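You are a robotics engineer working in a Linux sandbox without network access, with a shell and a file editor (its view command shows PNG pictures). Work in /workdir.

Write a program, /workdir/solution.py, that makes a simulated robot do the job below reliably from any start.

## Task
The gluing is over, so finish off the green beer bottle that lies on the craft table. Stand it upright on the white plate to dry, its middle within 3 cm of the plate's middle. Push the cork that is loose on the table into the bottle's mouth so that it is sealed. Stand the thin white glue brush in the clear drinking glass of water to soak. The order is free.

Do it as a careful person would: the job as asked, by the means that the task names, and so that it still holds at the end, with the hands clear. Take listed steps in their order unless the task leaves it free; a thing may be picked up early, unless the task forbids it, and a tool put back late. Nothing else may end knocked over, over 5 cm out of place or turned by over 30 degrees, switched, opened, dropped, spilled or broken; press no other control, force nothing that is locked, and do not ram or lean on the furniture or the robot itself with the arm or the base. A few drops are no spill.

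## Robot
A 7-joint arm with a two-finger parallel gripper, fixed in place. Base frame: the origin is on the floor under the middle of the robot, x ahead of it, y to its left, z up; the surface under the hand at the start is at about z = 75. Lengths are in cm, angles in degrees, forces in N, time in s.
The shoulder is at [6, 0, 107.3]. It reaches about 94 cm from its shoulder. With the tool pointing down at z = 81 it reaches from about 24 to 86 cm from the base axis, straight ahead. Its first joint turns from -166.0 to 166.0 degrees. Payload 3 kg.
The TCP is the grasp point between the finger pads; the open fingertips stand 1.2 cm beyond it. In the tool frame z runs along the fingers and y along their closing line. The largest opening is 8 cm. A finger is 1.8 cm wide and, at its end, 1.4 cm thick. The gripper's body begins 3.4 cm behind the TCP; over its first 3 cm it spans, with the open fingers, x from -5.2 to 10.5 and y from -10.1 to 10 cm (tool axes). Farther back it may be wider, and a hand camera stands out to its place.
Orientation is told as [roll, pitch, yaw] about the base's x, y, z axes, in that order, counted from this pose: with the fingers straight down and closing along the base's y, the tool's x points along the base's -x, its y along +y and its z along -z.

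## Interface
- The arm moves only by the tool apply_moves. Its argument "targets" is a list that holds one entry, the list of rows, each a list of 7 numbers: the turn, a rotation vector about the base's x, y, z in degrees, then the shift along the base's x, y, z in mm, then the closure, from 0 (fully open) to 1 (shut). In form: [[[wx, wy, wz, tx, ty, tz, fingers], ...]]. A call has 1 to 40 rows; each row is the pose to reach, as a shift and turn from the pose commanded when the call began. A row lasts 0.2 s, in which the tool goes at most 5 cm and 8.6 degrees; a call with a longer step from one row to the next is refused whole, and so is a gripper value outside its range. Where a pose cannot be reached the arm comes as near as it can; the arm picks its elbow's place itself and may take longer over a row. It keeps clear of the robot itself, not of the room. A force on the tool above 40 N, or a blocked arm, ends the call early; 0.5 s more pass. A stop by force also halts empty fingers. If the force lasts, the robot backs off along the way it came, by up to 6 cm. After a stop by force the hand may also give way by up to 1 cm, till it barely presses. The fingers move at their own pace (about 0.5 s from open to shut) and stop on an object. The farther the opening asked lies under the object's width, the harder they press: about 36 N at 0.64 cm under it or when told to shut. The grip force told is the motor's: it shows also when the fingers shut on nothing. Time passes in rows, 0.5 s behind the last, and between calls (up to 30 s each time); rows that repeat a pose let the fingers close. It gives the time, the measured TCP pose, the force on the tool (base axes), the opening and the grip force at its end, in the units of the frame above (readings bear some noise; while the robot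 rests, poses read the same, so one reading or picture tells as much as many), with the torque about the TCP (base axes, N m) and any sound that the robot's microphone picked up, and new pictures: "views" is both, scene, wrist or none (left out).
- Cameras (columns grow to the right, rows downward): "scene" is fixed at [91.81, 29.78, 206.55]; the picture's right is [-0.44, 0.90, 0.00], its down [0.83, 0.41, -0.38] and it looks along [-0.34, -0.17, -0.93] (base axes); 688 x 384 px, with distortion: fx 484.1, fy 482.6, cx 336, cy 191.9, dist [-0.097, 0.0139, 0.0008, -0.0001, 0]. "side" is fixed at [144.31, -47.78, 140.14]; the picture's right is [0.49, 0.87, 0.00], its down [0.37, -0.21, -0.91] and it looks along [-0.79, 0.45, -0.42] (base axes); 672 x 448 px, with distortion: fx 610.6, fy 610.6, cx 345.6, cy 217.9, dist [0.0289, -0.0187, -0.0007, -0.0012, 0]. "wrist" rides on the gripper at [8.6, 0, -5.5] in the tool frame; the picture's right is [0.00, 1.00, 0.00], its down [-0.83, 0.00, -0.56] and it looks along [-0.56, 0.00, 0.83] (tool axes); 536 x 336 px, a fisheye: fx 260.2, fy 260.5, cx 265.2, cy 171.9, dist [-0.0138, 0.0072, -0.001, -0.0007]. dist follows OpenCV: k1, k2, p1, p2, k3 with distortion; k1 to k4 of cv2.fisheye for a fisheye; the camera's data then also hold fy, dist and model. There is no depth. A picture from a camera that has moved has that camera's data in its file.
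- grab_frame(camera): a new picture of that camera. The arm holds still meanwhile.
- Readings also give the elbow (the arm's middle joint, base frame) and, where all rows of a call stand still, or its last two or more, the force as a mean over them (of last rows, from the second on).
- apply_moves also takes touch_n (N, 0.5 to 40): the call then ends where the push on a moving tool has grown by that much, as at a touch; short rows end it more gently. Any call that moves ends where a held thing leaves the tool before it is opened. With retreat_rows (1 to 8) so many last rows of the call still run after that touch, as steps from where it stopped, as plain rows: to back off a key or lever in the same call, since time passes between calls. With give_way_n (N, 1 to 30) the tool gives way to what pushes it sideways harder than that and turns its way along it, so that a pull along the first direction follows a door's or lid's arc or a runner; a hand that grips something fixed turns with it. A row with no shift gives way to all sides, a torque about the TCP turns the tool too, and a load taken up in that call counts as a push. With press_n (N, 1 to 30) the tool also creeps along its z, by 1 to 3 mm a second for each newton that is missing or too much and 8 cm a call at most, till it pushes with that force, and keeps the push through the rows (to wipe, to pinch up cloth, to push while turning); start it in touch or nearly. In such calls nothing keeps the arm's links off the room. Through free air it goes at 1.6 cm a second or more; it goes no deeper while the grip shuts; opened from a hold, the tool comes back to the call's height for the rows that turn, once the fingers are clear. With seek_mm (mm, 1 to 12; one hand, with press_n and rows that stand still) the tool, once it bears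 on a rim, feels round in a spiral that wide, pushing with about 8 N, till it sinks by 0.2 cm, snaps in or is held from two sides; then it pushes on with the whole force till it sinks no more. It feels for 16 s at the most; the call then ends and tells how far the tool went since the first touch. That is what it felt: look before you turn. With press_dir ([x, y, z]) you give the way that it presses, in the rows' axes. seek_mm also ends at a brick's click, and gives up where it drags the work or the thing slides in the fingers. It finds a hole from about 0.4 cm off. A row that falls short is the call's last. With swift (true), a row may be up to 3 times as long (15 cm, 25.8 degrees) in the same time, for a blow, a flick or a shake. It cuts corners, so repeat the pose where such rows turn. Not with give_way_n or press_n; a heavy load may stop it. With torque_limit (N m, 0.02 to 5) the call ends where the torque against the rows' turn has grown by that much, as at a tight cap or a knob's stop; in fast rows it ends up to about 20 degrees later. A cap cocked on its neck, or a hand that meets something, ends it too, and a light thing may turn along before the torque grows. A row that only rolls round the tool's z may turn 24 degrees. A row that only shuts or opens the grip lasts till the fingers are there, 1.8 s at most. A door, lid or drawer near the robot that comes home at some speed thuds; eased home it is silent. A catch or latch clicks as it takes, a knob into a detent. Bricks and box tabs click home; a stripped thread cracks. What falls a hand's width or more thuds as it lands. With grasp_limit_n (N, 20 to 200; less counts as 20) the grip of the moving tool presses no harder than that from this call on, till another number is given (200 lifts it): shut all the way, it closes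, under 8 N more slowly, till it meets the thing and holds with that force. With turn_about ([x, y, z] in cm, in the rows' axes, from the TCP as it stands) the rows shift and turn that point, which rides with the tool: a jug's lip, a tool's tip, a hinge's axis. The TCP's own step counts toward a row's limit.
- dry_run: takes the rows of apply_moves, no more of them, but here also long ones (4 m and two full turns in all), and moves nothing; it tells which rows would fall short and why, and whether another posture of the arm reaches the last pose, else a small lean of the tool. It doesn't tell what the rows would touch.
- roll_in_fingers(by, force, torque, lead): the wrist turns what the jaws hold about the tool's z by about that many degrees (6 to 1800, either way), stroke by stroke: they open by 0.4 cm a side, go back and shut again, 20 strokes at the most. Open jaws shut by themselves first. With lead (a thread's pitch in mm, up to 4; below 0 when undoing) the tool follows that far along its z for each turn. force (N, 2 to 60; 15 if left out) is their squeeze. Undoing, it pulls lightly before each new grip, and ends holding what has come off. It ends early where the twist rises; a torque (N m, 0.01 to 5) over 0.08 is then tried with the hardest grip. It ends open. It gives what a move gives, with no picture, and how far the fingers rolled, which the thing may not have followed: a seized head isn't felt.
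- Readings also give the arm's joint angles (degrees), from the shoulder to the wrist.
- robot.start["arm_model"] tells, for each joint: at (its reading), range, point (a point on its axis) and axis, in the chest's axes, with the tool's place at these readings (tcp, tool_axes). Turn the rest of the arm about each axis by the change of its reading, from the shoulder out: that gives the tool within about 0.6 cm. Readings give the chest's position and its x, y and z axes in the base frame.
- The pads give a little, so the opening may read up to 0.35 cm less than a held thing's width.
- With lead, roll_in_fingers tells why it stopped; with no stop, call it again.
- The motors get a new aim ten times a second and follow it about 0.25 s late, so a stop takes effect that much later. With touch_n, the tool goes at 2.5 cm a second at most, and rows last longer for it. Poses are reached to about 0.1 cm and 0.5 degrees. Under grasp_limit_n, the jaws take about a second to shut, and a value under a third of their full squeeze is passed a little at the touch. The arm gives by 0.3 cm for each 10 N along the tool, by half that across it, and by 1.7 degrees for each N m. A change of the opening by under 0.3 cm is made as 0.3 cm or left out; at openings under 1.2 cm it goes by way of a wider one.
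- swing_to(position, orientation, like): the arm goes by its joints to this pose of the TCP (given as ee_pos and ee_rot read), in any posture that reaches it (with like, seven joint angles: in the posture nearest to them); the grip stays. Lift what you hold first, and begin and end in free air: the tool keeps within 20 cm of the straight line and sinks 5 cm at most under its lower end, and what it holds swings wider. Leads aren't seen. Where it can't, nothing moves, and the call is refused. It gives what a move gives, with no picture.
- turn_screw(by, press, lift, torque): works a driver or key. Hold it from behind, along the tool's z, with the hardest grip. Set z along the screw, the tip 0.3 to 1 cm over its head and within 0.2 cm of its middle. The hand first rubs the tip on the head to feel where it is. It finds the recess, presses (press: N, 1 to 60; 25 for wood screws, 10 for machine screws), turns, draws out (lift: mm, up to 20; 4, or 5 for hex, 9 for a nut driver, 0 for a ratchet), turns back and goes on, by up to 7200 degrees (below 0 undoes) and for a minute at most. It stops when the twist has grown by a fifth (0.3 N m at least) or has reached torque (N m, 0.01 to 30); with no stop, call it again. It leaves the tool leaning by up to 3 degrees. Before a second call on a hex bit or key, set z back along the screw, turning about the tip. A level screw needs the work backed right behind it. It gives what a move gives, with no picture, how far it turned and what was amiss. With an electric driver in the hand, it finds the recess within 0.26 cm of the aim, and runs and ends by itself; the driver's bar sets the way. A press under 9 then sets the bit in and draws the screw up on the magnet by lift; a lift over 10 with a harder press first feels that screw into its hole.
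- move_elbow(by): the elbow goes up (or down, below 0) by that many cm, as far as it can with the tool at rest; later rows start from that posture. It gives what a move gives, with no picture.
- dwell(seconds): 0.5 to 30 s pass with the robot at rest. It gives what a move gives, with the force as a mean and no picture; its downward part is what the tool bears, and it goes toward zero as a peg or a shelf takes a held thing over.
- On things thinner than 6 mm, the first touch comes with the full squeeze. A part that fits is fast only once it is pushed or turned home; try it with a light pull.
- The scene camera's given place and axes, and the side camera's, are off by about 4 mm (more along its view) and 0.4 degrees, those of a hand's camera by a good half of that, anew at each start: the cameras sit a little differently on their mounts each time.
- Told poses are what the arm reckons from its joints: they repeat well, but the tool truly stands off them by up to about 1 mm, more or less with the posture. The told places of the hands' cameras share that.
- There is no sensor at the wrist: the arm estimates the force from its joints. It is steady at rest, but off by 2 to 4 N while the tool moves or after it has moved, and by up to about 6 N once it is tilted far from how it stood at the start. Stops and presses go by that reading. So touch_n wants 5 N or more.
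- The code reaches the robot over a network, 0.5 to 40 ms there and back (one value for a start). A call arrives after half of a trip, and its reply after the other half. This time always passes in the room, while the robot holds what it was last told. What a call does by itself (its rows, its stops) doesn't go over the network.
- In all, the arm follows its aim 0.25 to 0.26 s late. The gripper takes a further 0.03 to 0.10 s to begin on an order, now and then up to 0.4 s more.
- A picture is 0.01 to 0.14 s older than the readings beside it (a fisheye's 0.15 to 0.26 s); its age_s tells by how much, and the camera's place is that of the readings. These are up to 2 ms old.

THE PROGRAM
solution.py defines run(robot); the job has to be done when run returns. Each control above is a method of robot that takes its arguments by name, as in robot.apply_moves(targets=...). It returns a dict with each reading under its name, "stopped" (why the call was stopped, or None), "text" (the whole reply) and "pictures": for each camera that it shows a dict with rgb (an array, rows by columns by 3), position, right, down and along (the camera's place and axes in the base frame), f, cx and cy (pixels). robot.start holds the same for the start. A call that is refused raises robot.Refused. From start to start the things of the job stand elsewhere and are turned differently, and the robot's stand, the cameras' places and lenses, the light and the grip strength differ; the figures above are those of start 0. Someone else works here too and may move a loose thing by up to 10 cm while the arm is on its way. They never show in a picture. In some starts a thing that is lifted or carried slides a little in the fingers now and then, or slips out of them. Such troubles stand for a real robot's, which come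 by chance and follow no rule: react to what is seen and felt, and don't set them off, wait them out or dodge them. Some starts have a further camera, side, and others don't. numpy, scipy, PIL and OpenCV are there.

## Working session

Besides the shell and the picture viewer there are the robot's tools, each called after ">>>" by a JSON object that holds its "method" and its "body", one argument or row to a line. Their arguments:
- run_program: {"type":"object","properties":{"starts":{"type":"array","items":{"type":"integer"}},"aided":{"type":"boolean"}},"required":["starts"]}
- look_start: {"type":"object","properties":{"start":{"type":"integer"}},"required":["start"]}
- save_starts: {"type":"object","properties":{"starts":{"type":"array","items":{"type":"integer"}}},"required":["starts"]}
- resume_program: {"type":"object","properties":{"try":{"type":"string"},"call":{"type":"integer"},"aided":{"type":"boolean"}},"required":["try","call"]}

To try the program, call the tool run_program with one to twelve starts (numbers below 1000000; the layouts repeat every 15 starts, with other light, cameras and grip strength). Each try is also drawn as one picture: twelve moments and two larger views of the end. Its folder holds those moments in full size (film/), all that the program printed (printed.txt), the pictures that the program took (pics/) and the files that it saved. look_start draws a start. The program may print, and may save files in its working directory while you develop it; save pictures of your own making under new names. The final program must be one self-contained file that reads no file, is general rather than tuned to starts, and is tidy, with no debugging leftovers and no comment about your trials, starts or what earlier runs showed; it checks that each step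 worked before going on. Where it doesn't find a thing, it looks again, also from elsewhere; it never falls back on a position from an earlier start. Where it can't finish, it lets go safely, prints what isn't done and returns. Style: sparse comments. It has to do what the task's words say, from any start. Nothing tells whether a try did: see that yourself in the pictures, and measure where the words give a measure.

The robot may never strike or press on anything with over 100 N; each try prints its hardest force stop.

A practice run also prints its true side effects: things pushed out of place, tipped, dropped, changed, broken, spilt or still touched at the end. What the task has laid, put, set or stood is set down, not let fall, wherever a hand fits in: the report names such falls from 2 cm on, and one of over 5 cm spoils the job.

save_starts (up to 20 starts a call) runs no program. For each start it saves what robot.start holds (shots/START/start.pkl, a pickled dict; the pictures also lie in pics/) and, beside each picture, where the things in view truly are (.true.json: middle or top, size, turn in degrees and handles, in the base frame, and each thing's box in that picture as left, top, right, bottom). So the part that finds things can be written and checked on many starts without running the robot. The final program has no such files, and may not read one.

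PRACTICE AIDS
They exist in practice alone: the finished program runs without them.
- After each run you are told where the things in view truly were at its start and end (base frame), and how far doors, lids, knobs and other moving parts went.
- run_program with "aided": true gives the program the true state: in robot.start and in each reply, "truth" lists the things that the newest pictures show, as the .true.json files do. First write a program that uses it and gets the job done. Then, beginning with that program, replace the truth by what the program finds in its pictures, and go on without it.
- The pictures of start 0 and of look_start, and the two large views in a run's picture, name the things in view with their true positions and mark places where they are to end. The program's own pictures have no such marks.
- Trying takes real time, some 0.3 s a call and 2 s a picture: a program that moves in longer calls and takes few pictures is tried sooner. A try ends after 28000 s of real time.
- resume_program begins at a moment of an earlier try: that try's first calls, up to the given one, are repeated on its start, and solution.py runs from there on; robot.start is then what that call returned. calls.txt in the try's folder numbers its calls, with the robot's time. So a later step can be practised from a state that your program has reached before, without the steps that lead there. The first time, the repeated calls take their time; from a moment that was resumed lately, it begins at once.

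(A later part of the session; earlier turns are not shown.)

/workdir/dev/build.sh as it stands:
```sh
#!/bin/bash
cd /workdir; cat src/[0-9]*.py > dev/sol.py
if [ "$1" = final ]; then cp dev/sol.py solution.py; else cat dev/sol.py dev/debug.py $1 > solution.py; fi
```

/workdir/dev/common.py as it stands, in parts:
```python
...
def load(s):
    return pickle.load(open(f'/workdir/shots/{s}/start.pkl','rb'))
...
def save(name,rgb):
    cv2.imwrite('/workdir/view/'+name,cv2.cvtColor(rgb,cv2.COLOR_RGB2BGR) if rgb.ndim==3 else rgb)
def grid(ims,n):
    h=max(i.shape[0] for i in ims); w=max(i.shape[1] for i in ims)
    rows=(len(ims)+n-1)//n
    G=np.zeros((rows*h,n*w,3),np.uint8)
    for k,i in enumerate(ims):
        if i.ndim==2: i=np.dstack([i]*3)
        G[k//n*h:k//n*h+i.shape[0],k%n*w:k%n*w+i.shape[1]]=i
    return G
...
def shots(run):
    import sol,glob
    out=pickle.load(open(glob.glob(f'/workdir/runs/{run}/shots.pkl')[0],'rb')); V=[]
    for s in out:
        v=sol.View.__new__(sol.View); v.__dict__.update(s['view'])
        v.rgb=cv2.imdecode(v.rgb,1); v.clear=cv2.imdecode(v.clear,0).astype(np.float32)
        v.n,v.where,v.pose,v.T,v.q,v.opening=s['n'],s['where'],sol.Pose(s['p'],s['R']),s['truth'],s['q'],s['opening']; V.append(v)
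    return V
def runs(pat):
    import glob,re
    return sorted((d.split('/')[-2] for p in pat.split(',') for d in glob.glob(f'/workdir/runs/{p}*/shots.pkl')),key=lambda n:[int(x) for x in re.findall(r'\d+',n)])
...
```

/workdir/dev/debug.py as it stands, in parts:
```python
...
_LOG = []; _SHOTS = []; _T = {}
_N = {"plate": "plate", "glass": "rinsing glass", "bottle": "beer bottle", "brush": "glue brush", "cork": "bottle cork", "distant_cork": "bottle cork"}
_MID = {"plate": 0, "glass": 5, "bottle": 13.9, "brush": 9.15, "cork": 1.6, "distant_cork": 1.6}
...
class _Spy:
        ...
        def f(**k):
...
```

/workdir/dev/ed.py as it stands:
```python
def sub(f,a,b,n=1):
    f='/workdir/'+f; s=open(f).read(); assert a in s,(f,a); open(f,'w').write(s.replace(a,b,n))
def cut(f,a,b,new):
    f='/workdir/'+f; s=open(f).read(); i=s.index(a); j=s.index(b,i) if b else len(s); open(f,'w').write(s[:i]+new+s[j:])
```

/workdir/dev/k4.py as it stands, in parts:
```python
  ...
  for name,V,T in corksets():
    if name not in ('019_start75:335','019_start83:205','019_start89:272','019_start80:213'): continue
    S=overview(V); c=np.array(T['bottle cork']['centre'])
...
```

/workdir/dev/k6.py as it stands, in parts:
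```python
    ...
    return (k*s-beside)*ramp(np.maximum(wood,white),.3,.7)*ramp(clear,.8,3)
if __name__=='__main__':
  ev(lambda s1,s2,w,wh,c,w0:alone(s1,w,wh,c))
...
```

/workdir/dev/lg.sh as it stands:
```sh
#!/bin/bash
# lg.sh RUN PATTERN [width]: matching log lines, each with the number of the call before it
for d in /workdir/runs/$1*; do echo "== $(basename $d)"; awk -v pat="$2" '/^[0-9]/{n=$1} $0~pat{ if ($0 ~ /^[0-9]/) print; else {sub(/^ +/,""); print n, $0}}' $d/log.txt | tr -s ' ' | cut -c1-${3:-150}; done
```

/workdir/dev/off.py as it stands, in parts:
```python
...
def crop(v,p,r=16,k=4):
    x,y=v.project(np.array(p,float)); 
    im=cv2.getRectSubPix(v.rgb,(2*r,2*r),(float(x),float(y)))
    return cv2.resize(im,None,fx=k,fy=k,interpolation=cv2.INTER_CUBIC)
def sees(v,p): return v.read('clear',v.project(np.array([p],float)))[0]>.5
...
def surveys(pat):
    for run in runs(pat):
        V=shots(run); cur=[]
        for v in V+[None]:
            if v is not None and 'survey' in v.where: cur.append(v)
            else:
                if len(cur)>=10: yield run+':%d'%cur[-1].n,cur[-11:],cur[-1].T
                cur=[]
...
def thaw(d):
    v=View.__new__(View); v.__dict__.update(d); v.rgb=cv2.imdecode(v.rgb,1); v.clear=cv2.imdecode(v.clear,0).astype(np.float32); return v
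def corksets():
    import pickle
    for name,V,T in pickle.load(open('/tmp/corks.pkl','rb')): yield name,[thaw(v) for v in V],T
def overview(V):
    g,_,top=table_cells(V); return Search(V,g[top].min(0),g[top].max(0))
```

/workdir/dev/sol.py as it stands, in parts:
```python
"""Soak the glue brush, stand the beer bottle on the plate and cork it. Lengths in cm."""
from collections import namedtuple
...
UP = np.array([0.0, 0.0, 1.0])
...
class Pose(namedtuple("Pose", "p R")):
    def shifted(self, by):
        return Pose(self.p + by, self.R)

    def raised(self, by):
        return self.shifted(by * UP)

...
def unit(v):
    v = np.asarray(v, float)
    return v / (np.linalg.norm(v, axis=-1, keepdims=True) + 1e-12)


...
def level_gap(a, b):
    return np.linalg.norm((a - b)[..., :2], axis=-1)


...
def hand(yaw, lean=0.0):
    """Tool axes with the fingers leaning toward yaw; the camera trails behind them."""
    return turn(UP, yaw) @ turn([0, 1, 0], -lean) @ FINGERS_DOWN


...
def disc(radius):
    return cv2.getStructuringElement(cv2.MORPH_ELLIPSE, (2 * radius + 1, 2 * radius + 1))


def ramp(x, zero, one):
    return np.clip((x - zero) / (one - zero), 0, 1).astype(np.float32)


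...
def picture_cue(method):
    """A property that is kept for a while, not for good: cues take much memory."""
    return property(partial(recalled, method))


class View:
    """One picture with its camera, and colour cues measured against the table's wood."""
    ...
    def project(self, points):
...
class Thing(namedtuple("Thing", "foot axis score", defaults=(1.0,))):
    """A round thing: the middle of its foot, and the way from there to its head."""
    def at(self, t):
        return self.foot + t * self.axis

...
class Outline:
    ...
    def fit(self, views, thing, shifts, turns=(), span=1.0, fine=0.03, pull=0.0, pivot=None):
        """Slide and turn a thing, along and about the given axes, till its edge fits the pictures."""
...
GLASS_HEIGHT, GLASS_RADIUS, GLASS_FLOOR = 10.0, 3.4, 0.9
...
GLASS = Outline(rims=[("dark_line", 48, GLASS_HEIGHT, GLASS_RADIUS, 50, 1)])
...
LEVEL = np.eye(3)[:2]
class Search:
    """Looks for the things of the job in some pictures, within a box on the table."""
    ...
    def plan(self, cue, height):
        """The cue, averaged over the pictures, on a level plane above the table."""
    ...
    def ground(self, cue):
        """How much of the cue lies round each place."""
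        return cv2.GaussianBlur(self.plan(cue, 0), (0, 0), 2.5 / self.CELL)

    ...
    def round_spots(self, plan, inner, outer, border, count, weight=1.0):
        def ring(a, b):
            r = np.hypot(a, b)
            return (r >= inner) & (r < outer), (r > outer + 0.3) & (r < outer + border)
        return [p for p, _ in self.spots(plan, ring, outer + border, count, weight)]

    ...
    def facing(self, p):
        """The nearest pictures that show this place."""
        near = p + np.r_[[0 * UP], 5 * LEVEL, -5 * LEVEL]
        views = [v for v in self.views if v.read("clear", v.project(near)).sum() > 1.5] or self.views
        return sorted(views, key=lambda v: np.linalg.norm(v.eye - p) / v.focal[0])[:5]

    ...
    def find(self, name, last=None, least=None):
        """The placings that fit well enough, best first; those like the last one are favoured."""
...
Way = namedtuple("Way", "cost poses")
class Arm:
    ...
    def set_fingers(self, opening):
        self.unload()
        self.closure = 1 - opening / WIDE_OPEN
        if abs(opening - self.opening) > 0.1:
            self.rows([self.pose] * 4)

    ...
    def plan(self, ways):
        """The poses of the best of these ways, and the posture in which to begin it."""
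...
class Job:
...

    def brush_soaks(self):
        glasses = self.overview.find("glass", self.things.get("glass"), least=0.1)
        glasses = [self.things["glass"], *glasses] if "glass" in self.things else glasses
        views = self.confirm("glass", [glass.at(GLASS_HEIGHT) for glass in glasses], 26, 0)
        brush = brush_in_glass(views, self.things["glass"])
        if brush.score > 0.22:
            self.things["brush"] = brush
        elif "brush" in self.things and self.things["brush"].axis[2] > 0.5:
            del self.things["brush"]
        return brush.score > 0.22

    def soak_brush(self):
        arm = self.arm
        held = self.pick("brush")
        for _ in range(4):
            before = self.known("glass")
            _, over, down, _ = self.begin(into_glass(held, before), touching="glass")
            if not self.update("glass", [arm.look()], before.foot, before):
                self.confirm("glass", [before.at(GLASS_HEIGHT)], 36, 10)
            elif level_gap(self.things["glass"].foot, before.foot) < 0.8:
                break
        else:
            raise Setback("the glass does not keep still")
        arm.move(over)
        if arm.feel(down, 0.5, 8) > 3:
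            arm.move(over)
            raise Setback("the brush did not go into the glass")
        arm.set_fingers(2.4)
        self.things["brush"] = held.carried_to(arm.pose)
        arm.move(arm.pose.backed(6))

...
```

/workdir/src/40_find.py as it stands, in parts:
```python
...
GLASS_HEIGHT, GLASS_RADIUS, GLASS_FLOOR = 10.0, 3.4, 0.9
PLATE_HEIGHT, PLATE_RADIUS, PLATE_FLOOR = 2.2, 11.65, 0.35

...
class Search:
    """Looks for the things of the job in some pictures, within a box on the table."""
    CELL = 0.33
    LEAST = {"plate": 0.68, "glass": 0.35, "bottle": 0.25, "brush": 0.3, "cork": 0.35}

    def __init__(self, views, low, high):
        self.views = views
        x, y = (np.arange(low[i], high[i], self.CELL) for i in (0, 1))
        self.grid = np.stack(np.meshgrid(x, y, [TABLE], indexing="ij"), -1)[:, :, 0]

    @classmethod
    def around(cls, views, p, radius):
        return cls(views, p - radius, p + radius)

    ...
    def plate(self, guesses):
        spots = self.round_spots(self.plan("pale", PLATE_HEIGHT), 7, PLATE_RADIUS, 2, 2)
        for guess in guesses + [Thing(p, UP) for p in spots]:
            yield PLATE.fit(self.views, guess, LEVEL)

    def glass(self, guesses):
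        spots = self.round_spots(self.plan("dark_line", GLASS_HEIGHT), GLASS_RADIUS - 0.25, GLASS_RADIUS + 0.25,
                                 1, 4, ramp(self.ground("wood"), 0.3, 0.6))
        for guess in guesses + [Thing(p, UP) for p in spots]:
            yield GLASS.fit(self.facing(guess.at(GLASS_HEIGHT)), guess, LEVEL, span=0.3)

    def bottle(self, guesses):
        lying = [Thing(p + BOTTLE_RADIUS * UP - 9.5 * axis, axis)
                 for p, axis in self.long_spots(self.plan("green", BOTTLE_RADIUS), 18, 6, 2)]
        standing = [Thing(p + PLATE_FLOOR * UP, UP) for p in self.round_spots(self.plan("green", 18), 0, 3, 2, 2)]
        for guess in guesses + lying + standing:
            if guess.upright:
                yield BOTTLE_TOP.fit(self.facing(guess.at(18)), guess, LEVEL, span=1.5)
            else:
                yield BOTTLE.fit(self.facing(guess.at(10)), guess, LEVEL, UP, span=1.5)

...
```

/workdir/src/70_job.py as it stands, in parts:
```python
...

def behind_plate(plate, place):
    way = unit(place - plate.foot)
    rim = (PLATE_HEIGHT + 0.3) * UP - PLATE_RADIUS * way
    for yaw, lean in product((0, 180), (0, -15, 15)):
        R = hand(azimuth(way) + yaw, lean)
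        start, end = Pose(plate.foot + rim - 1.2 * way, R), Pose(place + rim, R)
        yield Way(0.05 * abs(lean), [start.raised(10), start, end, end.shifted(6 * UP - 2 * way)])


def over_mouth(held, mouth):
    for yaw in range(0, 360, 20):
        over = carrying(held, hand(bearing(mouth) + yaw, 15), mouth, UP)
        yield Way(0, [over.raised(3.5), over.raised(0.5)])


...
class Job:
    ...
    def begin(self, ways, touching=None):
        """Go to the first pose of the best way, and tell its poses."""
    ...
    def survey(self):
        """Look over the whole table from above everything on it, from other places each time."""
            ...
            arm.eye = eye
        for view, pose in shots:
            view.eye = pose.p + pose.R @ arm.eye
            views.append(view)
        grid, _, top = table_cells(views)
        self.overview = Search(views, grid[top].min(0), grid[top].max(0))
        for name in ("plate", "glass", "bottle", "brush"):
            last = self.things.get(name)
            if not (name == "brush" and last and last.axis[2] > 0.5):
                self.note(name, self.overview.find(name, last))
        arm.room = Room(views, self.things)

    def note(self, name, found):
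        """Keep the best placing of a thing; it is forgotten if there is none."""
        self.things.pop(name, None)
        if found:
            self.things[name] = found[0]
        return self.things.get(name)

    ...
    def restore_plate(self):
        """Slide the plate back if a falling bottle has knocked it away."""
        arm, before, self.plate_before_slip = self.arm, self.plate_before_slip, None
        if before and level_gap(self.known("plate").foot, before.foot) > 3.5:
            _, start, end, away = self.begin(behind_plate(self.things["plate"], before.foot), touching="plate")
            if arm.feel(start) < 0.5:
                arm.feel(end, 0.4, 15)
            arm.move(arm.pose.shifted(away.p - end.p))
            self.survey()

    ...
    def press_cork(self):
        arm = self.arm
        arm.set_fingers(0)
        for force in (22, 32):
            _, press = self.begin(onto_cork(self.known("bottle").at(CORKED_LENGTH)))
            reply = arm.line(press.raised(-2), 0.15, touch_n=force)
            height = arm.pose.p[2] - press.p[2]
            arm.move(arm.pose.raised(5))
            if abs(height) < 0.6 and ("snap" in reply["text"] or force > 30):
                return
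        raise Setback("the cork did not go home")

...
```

View /workdir/view/m.png

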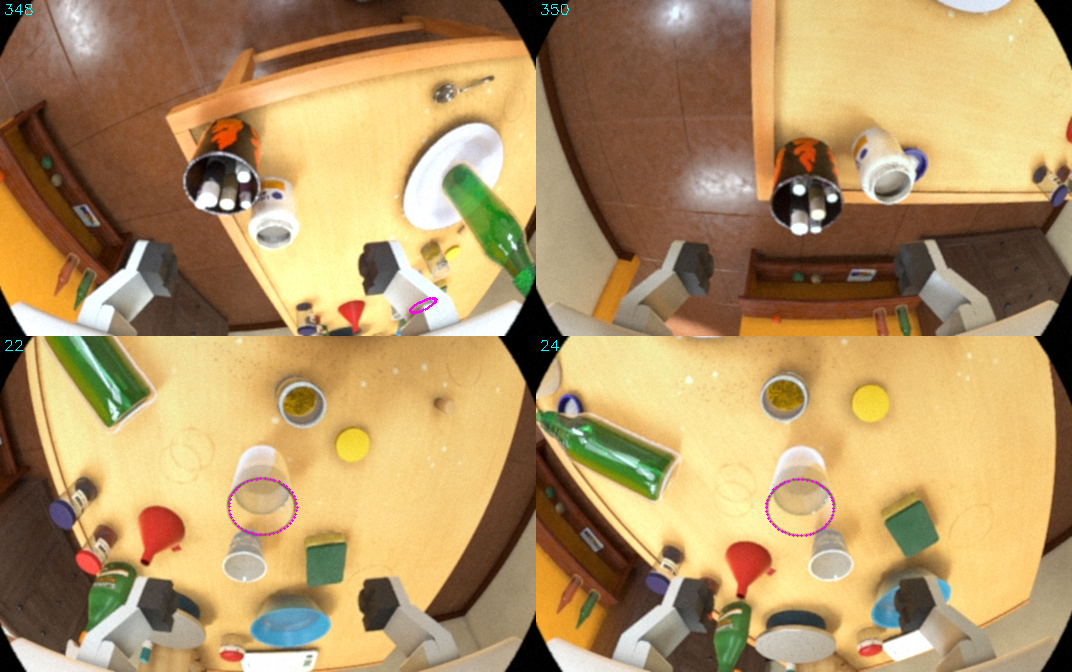

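```bash
cd /workdir/dev; cat > g2.py <<'E'
from off import *
import sys
def ev():
  R=[]
  for name,V,T in corksets():
    S=overview(V); c=np.array(T['rinsing glass']['centre'])
    F=S.find('glass',least=-1)
    t=[f.score for f in F if level_gap(f.foot,c)<1.5]; o=[f.score for f in F if level_gap(f.foot,c)>=1.5]
    R.append((max(t+[0]),max(o+[0])))
    if R[-1][0]<1.8*R[-1][1]: print(name,np.round(R[-1],2),end='; ')
  print(np.percentile(R,[0,10,50,90,100],axis=0).T)
if __name__=='__main__':
  ev()
  ims=[]
  for name,V,T in corksets():
    if name not in ('019_start83:20','019_start83:205','016_start65:20','009_start8:20','016_start60:20'): continue
    c=np.array(T['rinsing glass']['centre'])
    W=sorted([v for v in V if sees(v,c)],key=lambda v:np.linalg.norm(v.eye-c)/v.focal[0])[:6]
    ims.append(np.hstack([crop(v,c,40,2) for v in W]))
  save('m.png',grid(ims,1))
E
python g2.py
```

```text
s30 [0.35 0.33]; s38 [0.21 0.2 ]; 009_start6:21 [0.29 0.18]; 009_start8:20 [0.31 0.19]; 009_start10:20 [0.24 0.18]; 009_start14:20 [0.38 0.22]; 012_start48:20 [0.33 0.23]; 016_start62:21 [0.32 0.19]; 016_start65:20 [0.23 0.18]; 016_start74:20 [0.32 0.18]; 019_start75:359 [0.23 0.15]; 019_start78:311 [0.23 0.18]; 019_start80:20 [0.22 0.16]; 019_start80:213 [0.22 0.18]; 019_start80:238 [0.21 0.15]; 019_start80:262 [0.26 0.15]; 019_start83:20 [0.18 0.14]; 019_start83:205 [0.   0.15]; 019_start83:229 [0.   0.14]; 019_start83:267 [0.   0.15]; 019_start84:22 [0.3  0.26]; 019_start89:20 [0.34 0.24]; 019_start89:272 [0.3  0.21]; 019_start89:306 [0.34 0.21]; [[0.   0.22 0.34 0.5  0.6 ]
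 [0.09 0.13 0.17 0.22 0.33]]
```

View /workdir/view/m.png

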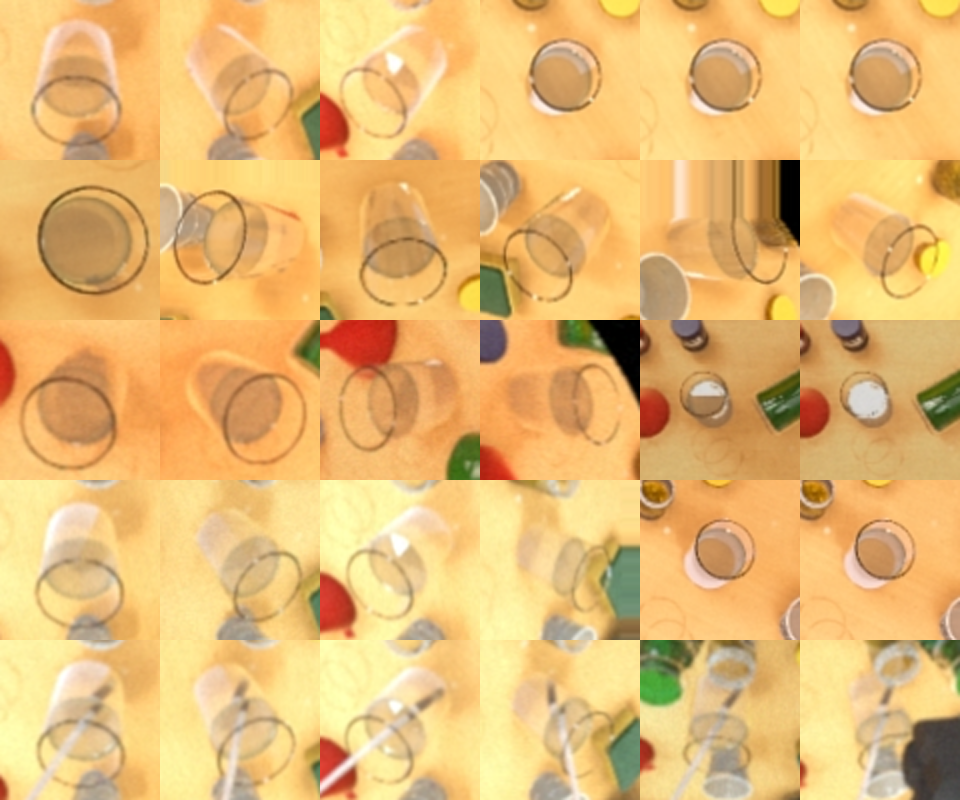

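```bash
cd /workdir/dev; cat > g3.py <<'E'
from g2 import *
def glass(self, guesses):
    spots = self.round_spots(self.plan("dark_line", GLASS_HEIGHT), GLASS_RADIUS - 0.25, GLASS_RADIUS + 0.25,
                             1, 6, ramp(self.ground("wood"), 0.2, 0.5))
    for guess in guesses + [Thing(p, UP) for p in spots]:
        views = self.facing(guess.at(GLASS_HEIGHT))
        glass = GLASS.fit(views, guess, LEVEL, span=0.3)
        yield glass._replace(score=np.mean([GLASS.fit([view], glass, LEVEL, span=0.2).score for view in views]))
Search.glass=glass
ev()
E
time python g3.py
```

```text
s30 [0.53 0.32]; s38 [0.24 0.22]; 016_start65:20 [0.27 0.18]; 016_start74:20 [0.3  0.17]; 019_start83:205 [0.   0.18]; 019_start83:229 [0.   0.17]; 019_start84:22 [0.42 0.24]; 019_start84:190 [0.39 0.22]; [[0.   0.3  0.47 0.58 0.68]
 [0.13 0.16 0.18 0.23 0.32]]
real	1m3.501s
user	1m3.338s
sys	0m0.272s
```

```bash
cd /workdir/dev; python - <<'E'
from ed import *
cut('src/40_find.py','''                                 1, 4, ramp(self.ground("wood"), 0.3, 0.6))''','''
    def bottle(self''','''                                 1, 6, ramp(self.ground("wood"), 0.2, 0.5))
        for guess in guesses + [Thing(p, UP) for p in spots]:
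            views = self.facing(guess.at(GLASS_HEIGHT))
            glass = GLASS.fit(views, guess, LEVEL, span=0.3)
            # The rim is thinner than the cameras' errors, so each picture is scored by itself.
            yield glass._replace(score=np.mean([GLASS.fit([view], glass, LEVEL, span=0.2).score for view in views]))
''')
E
bash build.sh; cat > g4.py <<'E'
from off import *
A,B=[],[]
for run in runs('009_,012_,016_,019_'):
    V=shots(run); W=[v for v in V if 'brush_soaks' in v.where][:16]
    sets=[(A,[a,b]) for a,b in zip(W[::2],W[1::2])]+[(B,[v]) for v in V if v.where.endswith('soak_brush')]
    for L,vs in sets:
        c=np.array(vs[0].T['rinsing glass']['centre']); a=vs[0]
        p=c if L is B else a.eye+a.axes[2]*(a.eye[2]-85)/-a.axes[2][2]
        F=Search.around(vs,p,16).find('glass',least=-1)
        t=[f.score for f in F if level_gap(f.foot,c)<1.5]; o=[f.score for f in F if level_gap(f.foot,c)>=1.5]
        L.append((max(t+[0]) if level_gap(p,c)<10 else np.nan,max(o+[0])))
for L in A,B: print(len(L),np.nanpercentile(L,[0,3,10,50,97,100],axis=0).T)
E
python g4.py
```

```text
111 [[0.48 0.52 0.55 0.65 0.74 0.77]
 [0.07 0.08 0.09 0.12 0.17 0.18]]
28 [[0.   0.44 0.61 0.7  0.75 0.76]
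 [0.11 0.13 0.16 0.21 0.32 0.34]]
```

```bash
cd /workdir/dev; python - <<'E'
from ed import *
sub('src/40_find.py','"glass": 0.35','"glass": 0.38')
sub('src/70_job.py','''            if not (name == "brush" and last and last.axis[2] > 0.5):
                self.note(name, self.overview.find(name, last))
''','''            if name == "brush" and last and last.axis[2] > 0.5:
                continue
            found = self.overview.find(name, last)
            if found or name != "glass":  # from afar the glass is easily missed
                self.note(name, found)
''')
E
bash build.sh; cat > b1.py <<'E'
from off import *
ims=[]
for name,V,T in surveys('019_start75,019_start78,019_start89'):
    n=int(name.split(':')[1])
    if not 40<n<120: continue
    t=T['glue brush']; c=np.array(t['centre']); S=overview(V); F=S.find('brush',least=.01)
    print(name,c,t['tilt'],[(round(f.score,2),(f.at(9.15)-c).round(1)) for f in F[:2]])
    if n>70: continue
    W=sorted([v for v in V if sees(v,c)],key=lambda v:np.linalg.norm(v.eye-c)/v.focal[0])[:4]
    ims.append(np.hstack([crop(v,c,70,2) for v in W]))
save('m.png',grid(ims,1))
E
python b1.py
```

```text
019_start75:57 [58.1 22.9 76.8] 42 [(0.29, array([-15.4, -12.4,  -1.4])), (0.25, array([-17.9,  -7.8,  -1.4]))]
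019_start75:83 [58.1 22.9 76.8] 42 [(0.34, array([-18. ,  -7.3,  -1.4])), (0.29, array([-15.8, -11.8,  -1.4]))]
019_start75:109 [58.1 22.9 76.8] 42 [(0.22, array([-14.3, -13.9,  -1.4])), (0.22, array([-14.3, -13.9,  -1.4]))]
019_start78:59 [58.3 22.3 77.1] 93 [(0.29, array([ 0.5, -0.4, -1.7])), (0.23, array([-1. , -4.2, -1.7]))]
019_start78:85 [58.3 22.3 77.1] 93 [(0.33, array([-12.1,  -5.4,  -1.7])), (0.31, array([ 0.5, -0.5, -1.7]))]
019_start78:112 [58.3 22.3 77.1] 93 [(0.33, array([ 0.7, -0.5, -1.7])), (0.28, array([-11.5,  -6. ,  -1.7]))]
019_start89:58 [47.5 19.8 75.4] 135 [(0.68, array([0. , 0.4, 0. ])), (0.68, array([0. , 0.4, 0. ]))]
019_start89:85 [47.5 19.8 75.4] 135 [(0.64, array([0. , 0.4, 0. ])), (0.64, array([0. , 0.4, 0. ]))]
019_start89:111 [47.5 19.8 75.4] 135 [(0.62, array([0. , 0.5, 0. ])), (0.62, array([-0. ,  0.5,  0. ]))]
```

View /workdir/view/m.png

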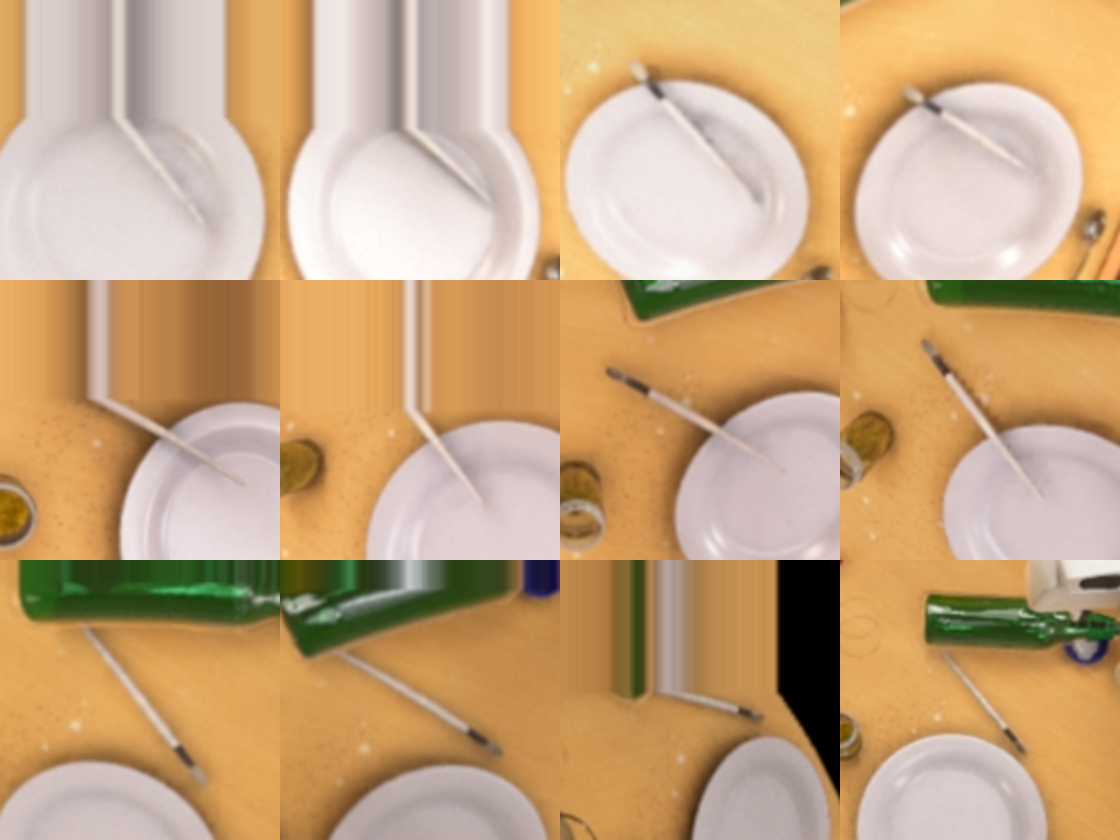

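```bash
cd /workdir/dev; python - <<'E'
from ed import *
J='src/70_job.py'
cut(J,'def behind_plate(','def over_mouth','''def dragging_plate(plate, place):
    """With shut fingers against the inside of its wall."""
    way, low = unit(place - plate.foot), (PLATE_FLOOR + 1.7) * UP
    for yaw, lean in product(range(0, 360, 30), (0, 15)):
        R = hand(yaw, lean)
        start, end = Pose(plate.foot + low + 3.5 * way, R), Pose(place + low + (PLATE_WELL - 1) * way, R)
        yield Way(0.05 * lean, [start.raised(8), start, end, end.shifted(6 * UP - 2 * way)])


''')
sub(J,'''            _, start, end, away = self.begin(behind_plate(''','''            arm.set_fingers(0)
            _, start, end, away = self.begin(dragging_plate(''')
sub('src/40_find.py','PLATE_HEIGHT, PLATE_RADIUS, PLATE_FLOOR = 2.2, 11.65, 0.35','PLATE_HEIGHT, PLATE_RADIUS, PLATE_FLOOR, PLATE_WELL = 2.2, 11.65, 0.35, 7.5')
E
cat > r1.py <<'E'
def _run(robot):
    job = Job(robot); job.survey()
    job.plate_before_slip = Thing(np.array([77.6, 27.9, 75]), UP)
    job.restore_plate(); print(job.things['plate'].foot)
    job.plate_before_slip = Thing(np.array([80, 20.0, 75]), UP)
    job.restore_plate(); print(job.things['plate'].foot)
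E
bash build.sh dev/r1.py; ./lg.sh 01 'find brush' 60 2>/dev/null | grep -v '^==' | grep -o 'scores \[[0-9.]*' | cut -d[ -f2 | sort -n | uniq -c | awk '{printf "%s:%s ",$2,$1}'
```

```text
:24 0.3:1 0.31:5 0.32:1 0.33:2 0.35:1 0.36:2 0.38:2 0.39:2 0.4:2 0.45:1 0.51:1 0.53:2 0.55:1 0.57:3 0.59:1 0.6:8 0.61:1 0.62:4 0.63:7 0.64:8 0.65:5 0.66:6 0.67:7 0.68:6 0.7:2 0.71:2 0.72:1 
```

>>> {"method": "resume_program", "body": {
  "try": "019_start80",
  "call": 95,
  "aided": true
}}

```text
start 80: the program ran to its end; ended at 236 s after 77 calls; force stops 0; side effects: plate was pushed out of place; picture: runs/020_start80/film.png
truly, at the start (base frame, cm): beer bottle middle [46.4, 19.0, 78.7], turned -148.0 degrees; plate top [77.6, 27.9, 75.3], turned -6.0 degrees; glue brush middle [54.3, 38.1, 75.4], turned -110.0 degrees; rinsing glass middle [51.8, -0.8, 80.0], turned -85.0 degrees; purple paint tube cap middle [36.5, 43.6, 84.5], turned -67.0 degrees; paint bottle cap middle [38.9, 45.6, 86.2], turned 110.0 degrees; paint bottle cap middle [40.0, 43.7, 85.0], turned 60.0 degrees; pink paint tube cap middle [41.5, 42.2, 84.5], turned 37.0 degrees; purple paint tube middle [37.1, 43.9, 80.1], turned -67.0 degrees; white paint tube cap middle [42.5, 45.8, 84.6], turned 108.0 degrees; paint bottle middle [38.9, 45.6, 81.0], turned 110.0 degrees; pink paint tube middle [41.2, 42.6, 80.0], turned 37.0 degrees; paint bottle middle [40.0, 43.7, 80.4], turned 60.0 degrees; flame tin middle [39.5, 44.9, 79.6], turned 90.0 degrees; glue jar middle [42.8, 35.3, 79.7], turned 90.0 degrees; white paint tube middle [42.0, 45.7, 80.1], turned 108.0 degrees
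truly, at the end (base frame, cm): beer bottle middle [61.1, 7.2, 78.7], turned 109.0 degrees; plate top [83.1, 20.6, 75.3], turned -20.0 degrees; glue brush middle [49.9, -0.7, 83.6], turned -4.0 degrees; rinsing glass middle [51.8, -0.9, 80.0], turned -86.0 degrees; white paint tube cap middle [42.5, 45.8, 84.6], turned 108.0 degrees; pink paint tube cap middle [41.5, 42.2, 84.5], turned 37.0 degrees; paint bottle cap middle [38.9, 45.6, 86.2], turned 110.0 degrees; paint bottle cap middle [40.0, 43.7, 85.0], turned 60.0 degrees; purple paint tube cap middle [36.5, 43.6, 84.5], turned -67.0 degrees; white paint tube middle [42.0, 45.7, 80.1], turned 108.0 degrees; pink paint tube middle [41.2, 42.6, 80.0], turned 37.0 degrees; glue jar middle [42.8, 35.3, 79.7], turned 90.0 degrees; paint bottle middle [40.0, 43.7, 80.4], turned 60.0 degrees; paint bottle middle [38.9, 45.6, 81.0], turned 110.0 degrees; purple paint tube middle [37.1, 43.9, 80.1], turned -67.0 degrees; flame tin middle [39.5, 44.9, 79.6], turned 90.0 degrees
truly, parts that move: small spray bottle trigger turns from 0 (shut) to 20 (open) degrees: -0 at the start, -0 to -0 on the way, -0 at the end; banding wheel plate turns from 0 (shut) to 360 (open) degrees: -0 at the start, -0 to -0 on the way, -0 at the end; sticks drawer slides from 0 (shut) to 95 (open) mm: 0 at the start, 0 to 0 on the way, 0 at the end; dial turns from 0 (shut) to 355 (open) degrees: 0 at the start, 0 to 0 on the way, 0 at the end; spares drawer slides from 0 (shut) to 95 (open) mm: 0 at the start, 0 to 0 on the way, 0 at the end; tubes drawer slides from 0 (shut) to 95 (open) mm: 0 at the start, 0 to 0 on the way, 0 at the end
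48 [77.85 28.09 75.  ]
75 [83.14 20.28 75.  ]
75 cpu 21 MB 270
```

```bash
cd /workdir/dev; cat > b2.py <<'E'
from off import *
import pickle,os
def sets():
    if not os.path.exists('/tmp/br.pkl'):
        D=[]
        for name,V,T in surveys('019_start75,019_start78'):
            if 40<int(name.split(':')[1])<170:
                D.append((name,[dict(v.__dict__,rgb=cv2.imencode('.png',v.rgb)[1],clear=cv2.imencode('.png',v.clear.astype(np.uint8))[1],T=None) for v in V],T))
        pickle.dump(D,open('/tmp/br.pkl','wb'))
    for name,V,T in pickle.load(open('/tmp/br.pkl','rb')): yield name,[thaw(v) for v in V],T
def cream(v):
    light,red,yellow=v.colour
    warm=cv2.GaussianBlur(red+yellow,(0,0),.8)
    return ramp(cv2.morphologyEx(warm,cv2.MORPH_TOPHAT,disc(6)),0.02,0.1)*v.pale
View.cream=picture_cue(cream)
if __name__=='__main__':
  ims=[]
  for name,V,T in sets():
    if name not in('019_start75:57','019_start78:59'): continue
    c=np.array(T['glue brush']['centre'])
    W=sorted([v for v in V if sees(v,c)],key=lambda v:np.linalg.norm(v.eye-c)/v.focal[0])[1:5]
    ims.append(np.hstack([cv2.resize(cv2.getRectSubPix((255*np.dstack([v.cream,2*v.pale_line,2*v.pale_line])).astype(np.uint8),(140,140),tuple(map(float,v.project(c)))),None,fx=2,fy=2) for v in W]))
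  save('m.png',grid(ims,1))
E
python b2.py
```

```text
(no output)
```

View /workdir/view/m.png

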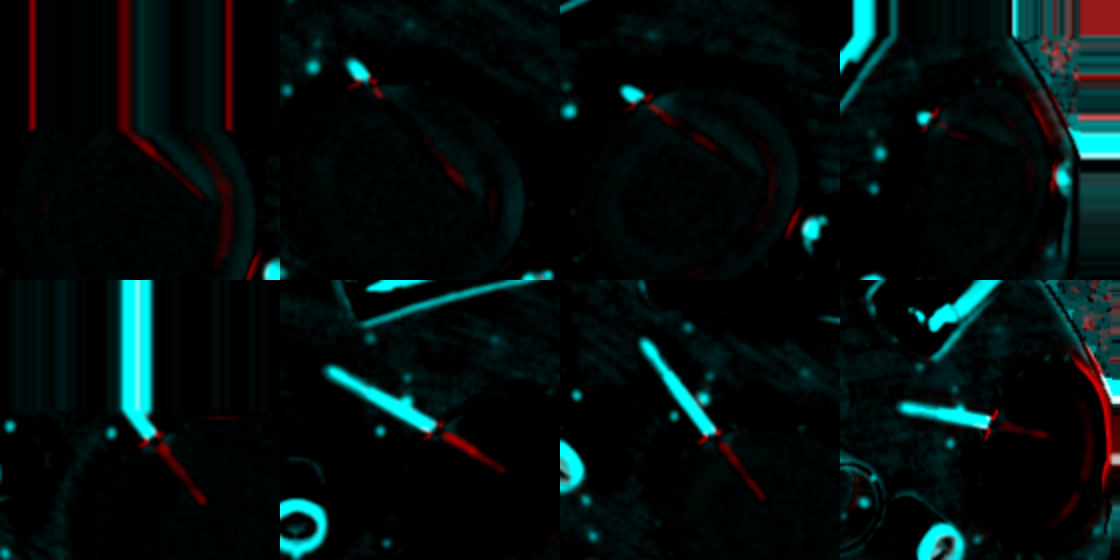

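```bash
cd /workdir/dev; for d in ../runs/009_* ../runs/01[269]_*; do [ -f $d/log.txt ] && ./lg.sh $(basename $d) 'find brush scores .0\\.[34]' 130 | grep -v == | sed "s/^/$(basename $d) /; s/find brush scores//; s/ at .*err/ err/; s/cpu.*//"; done; bash build.sh
```

```text
009_start6 21  [0.47, 0.47, 0.47] err [-0.15 -0.34 0. ] 
019_start75 83  [0.35] err [-17.99 -7.35 -1.4 ] 
019_start75 135  [0.39, 0.38, 0.38] err [-14.66 -13.47 -1.4 ] 
019_start75 161  [0.32] err [-17.96 -7.33 -1.4 ] 
019_start78 85  [0.33, 0.3] err [-12.11 -5.35 -1.7 ] 
019_start78 112  [0.33] err [ 0.69 -0.51 -1.7 ] 
019_start78 120  [0.4, 0.4, 0.38] err [-1. -4.07 -1.7 ] 
019_start78 122  [0.38, 0.33, 0.4] err [ 0.01 0.12 -1.7 ] 
019_start78 124  [0.36, 0.37, 0.37] err [-0.5 -2.47 -1.7 ] 
019_start78 126  [0.38, 0.38, 0.32] err [-0.07 -0.23 -1.7 ] 
019_start78 146  [0.31, 0.31] err [ 0.3 -0.35 -1.7 ] 
019_start78 153  [0.45, 0.43, 0.45] err [-0.71 -2.87 -1.7 ] 
019_start78 155  [0.36, 0.36, 0.38] err [-0.15 -0.38 -1.7 ] 
019_start78 179  [0.31, 0.33, 0.33] err [-12.11 -5.4 -1.7 ] 
019_start78 311  [0.3, 0.3] err [ 0.34 -1.09 -1.7 ] 
019_start78 486  [0.31] err [ 0.63 -0.74 -1.7 ] 
019_start78 494  [0.39, 0.39, 0.38] err [-0.29 -0.99 -1.7 ] 
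019_start78 519  [0.31, 0.31, 0.31] err [ 0.33 -0.38 -1.7 ] 
019_start78 526  [0.4, 0.39, 0.39] err [-0.31 -0.76 -1.7 ] 
019_start78 552  [0.31, 0.31, 0.32] err [ 0.31 -1.03 -1.7 ] 
```

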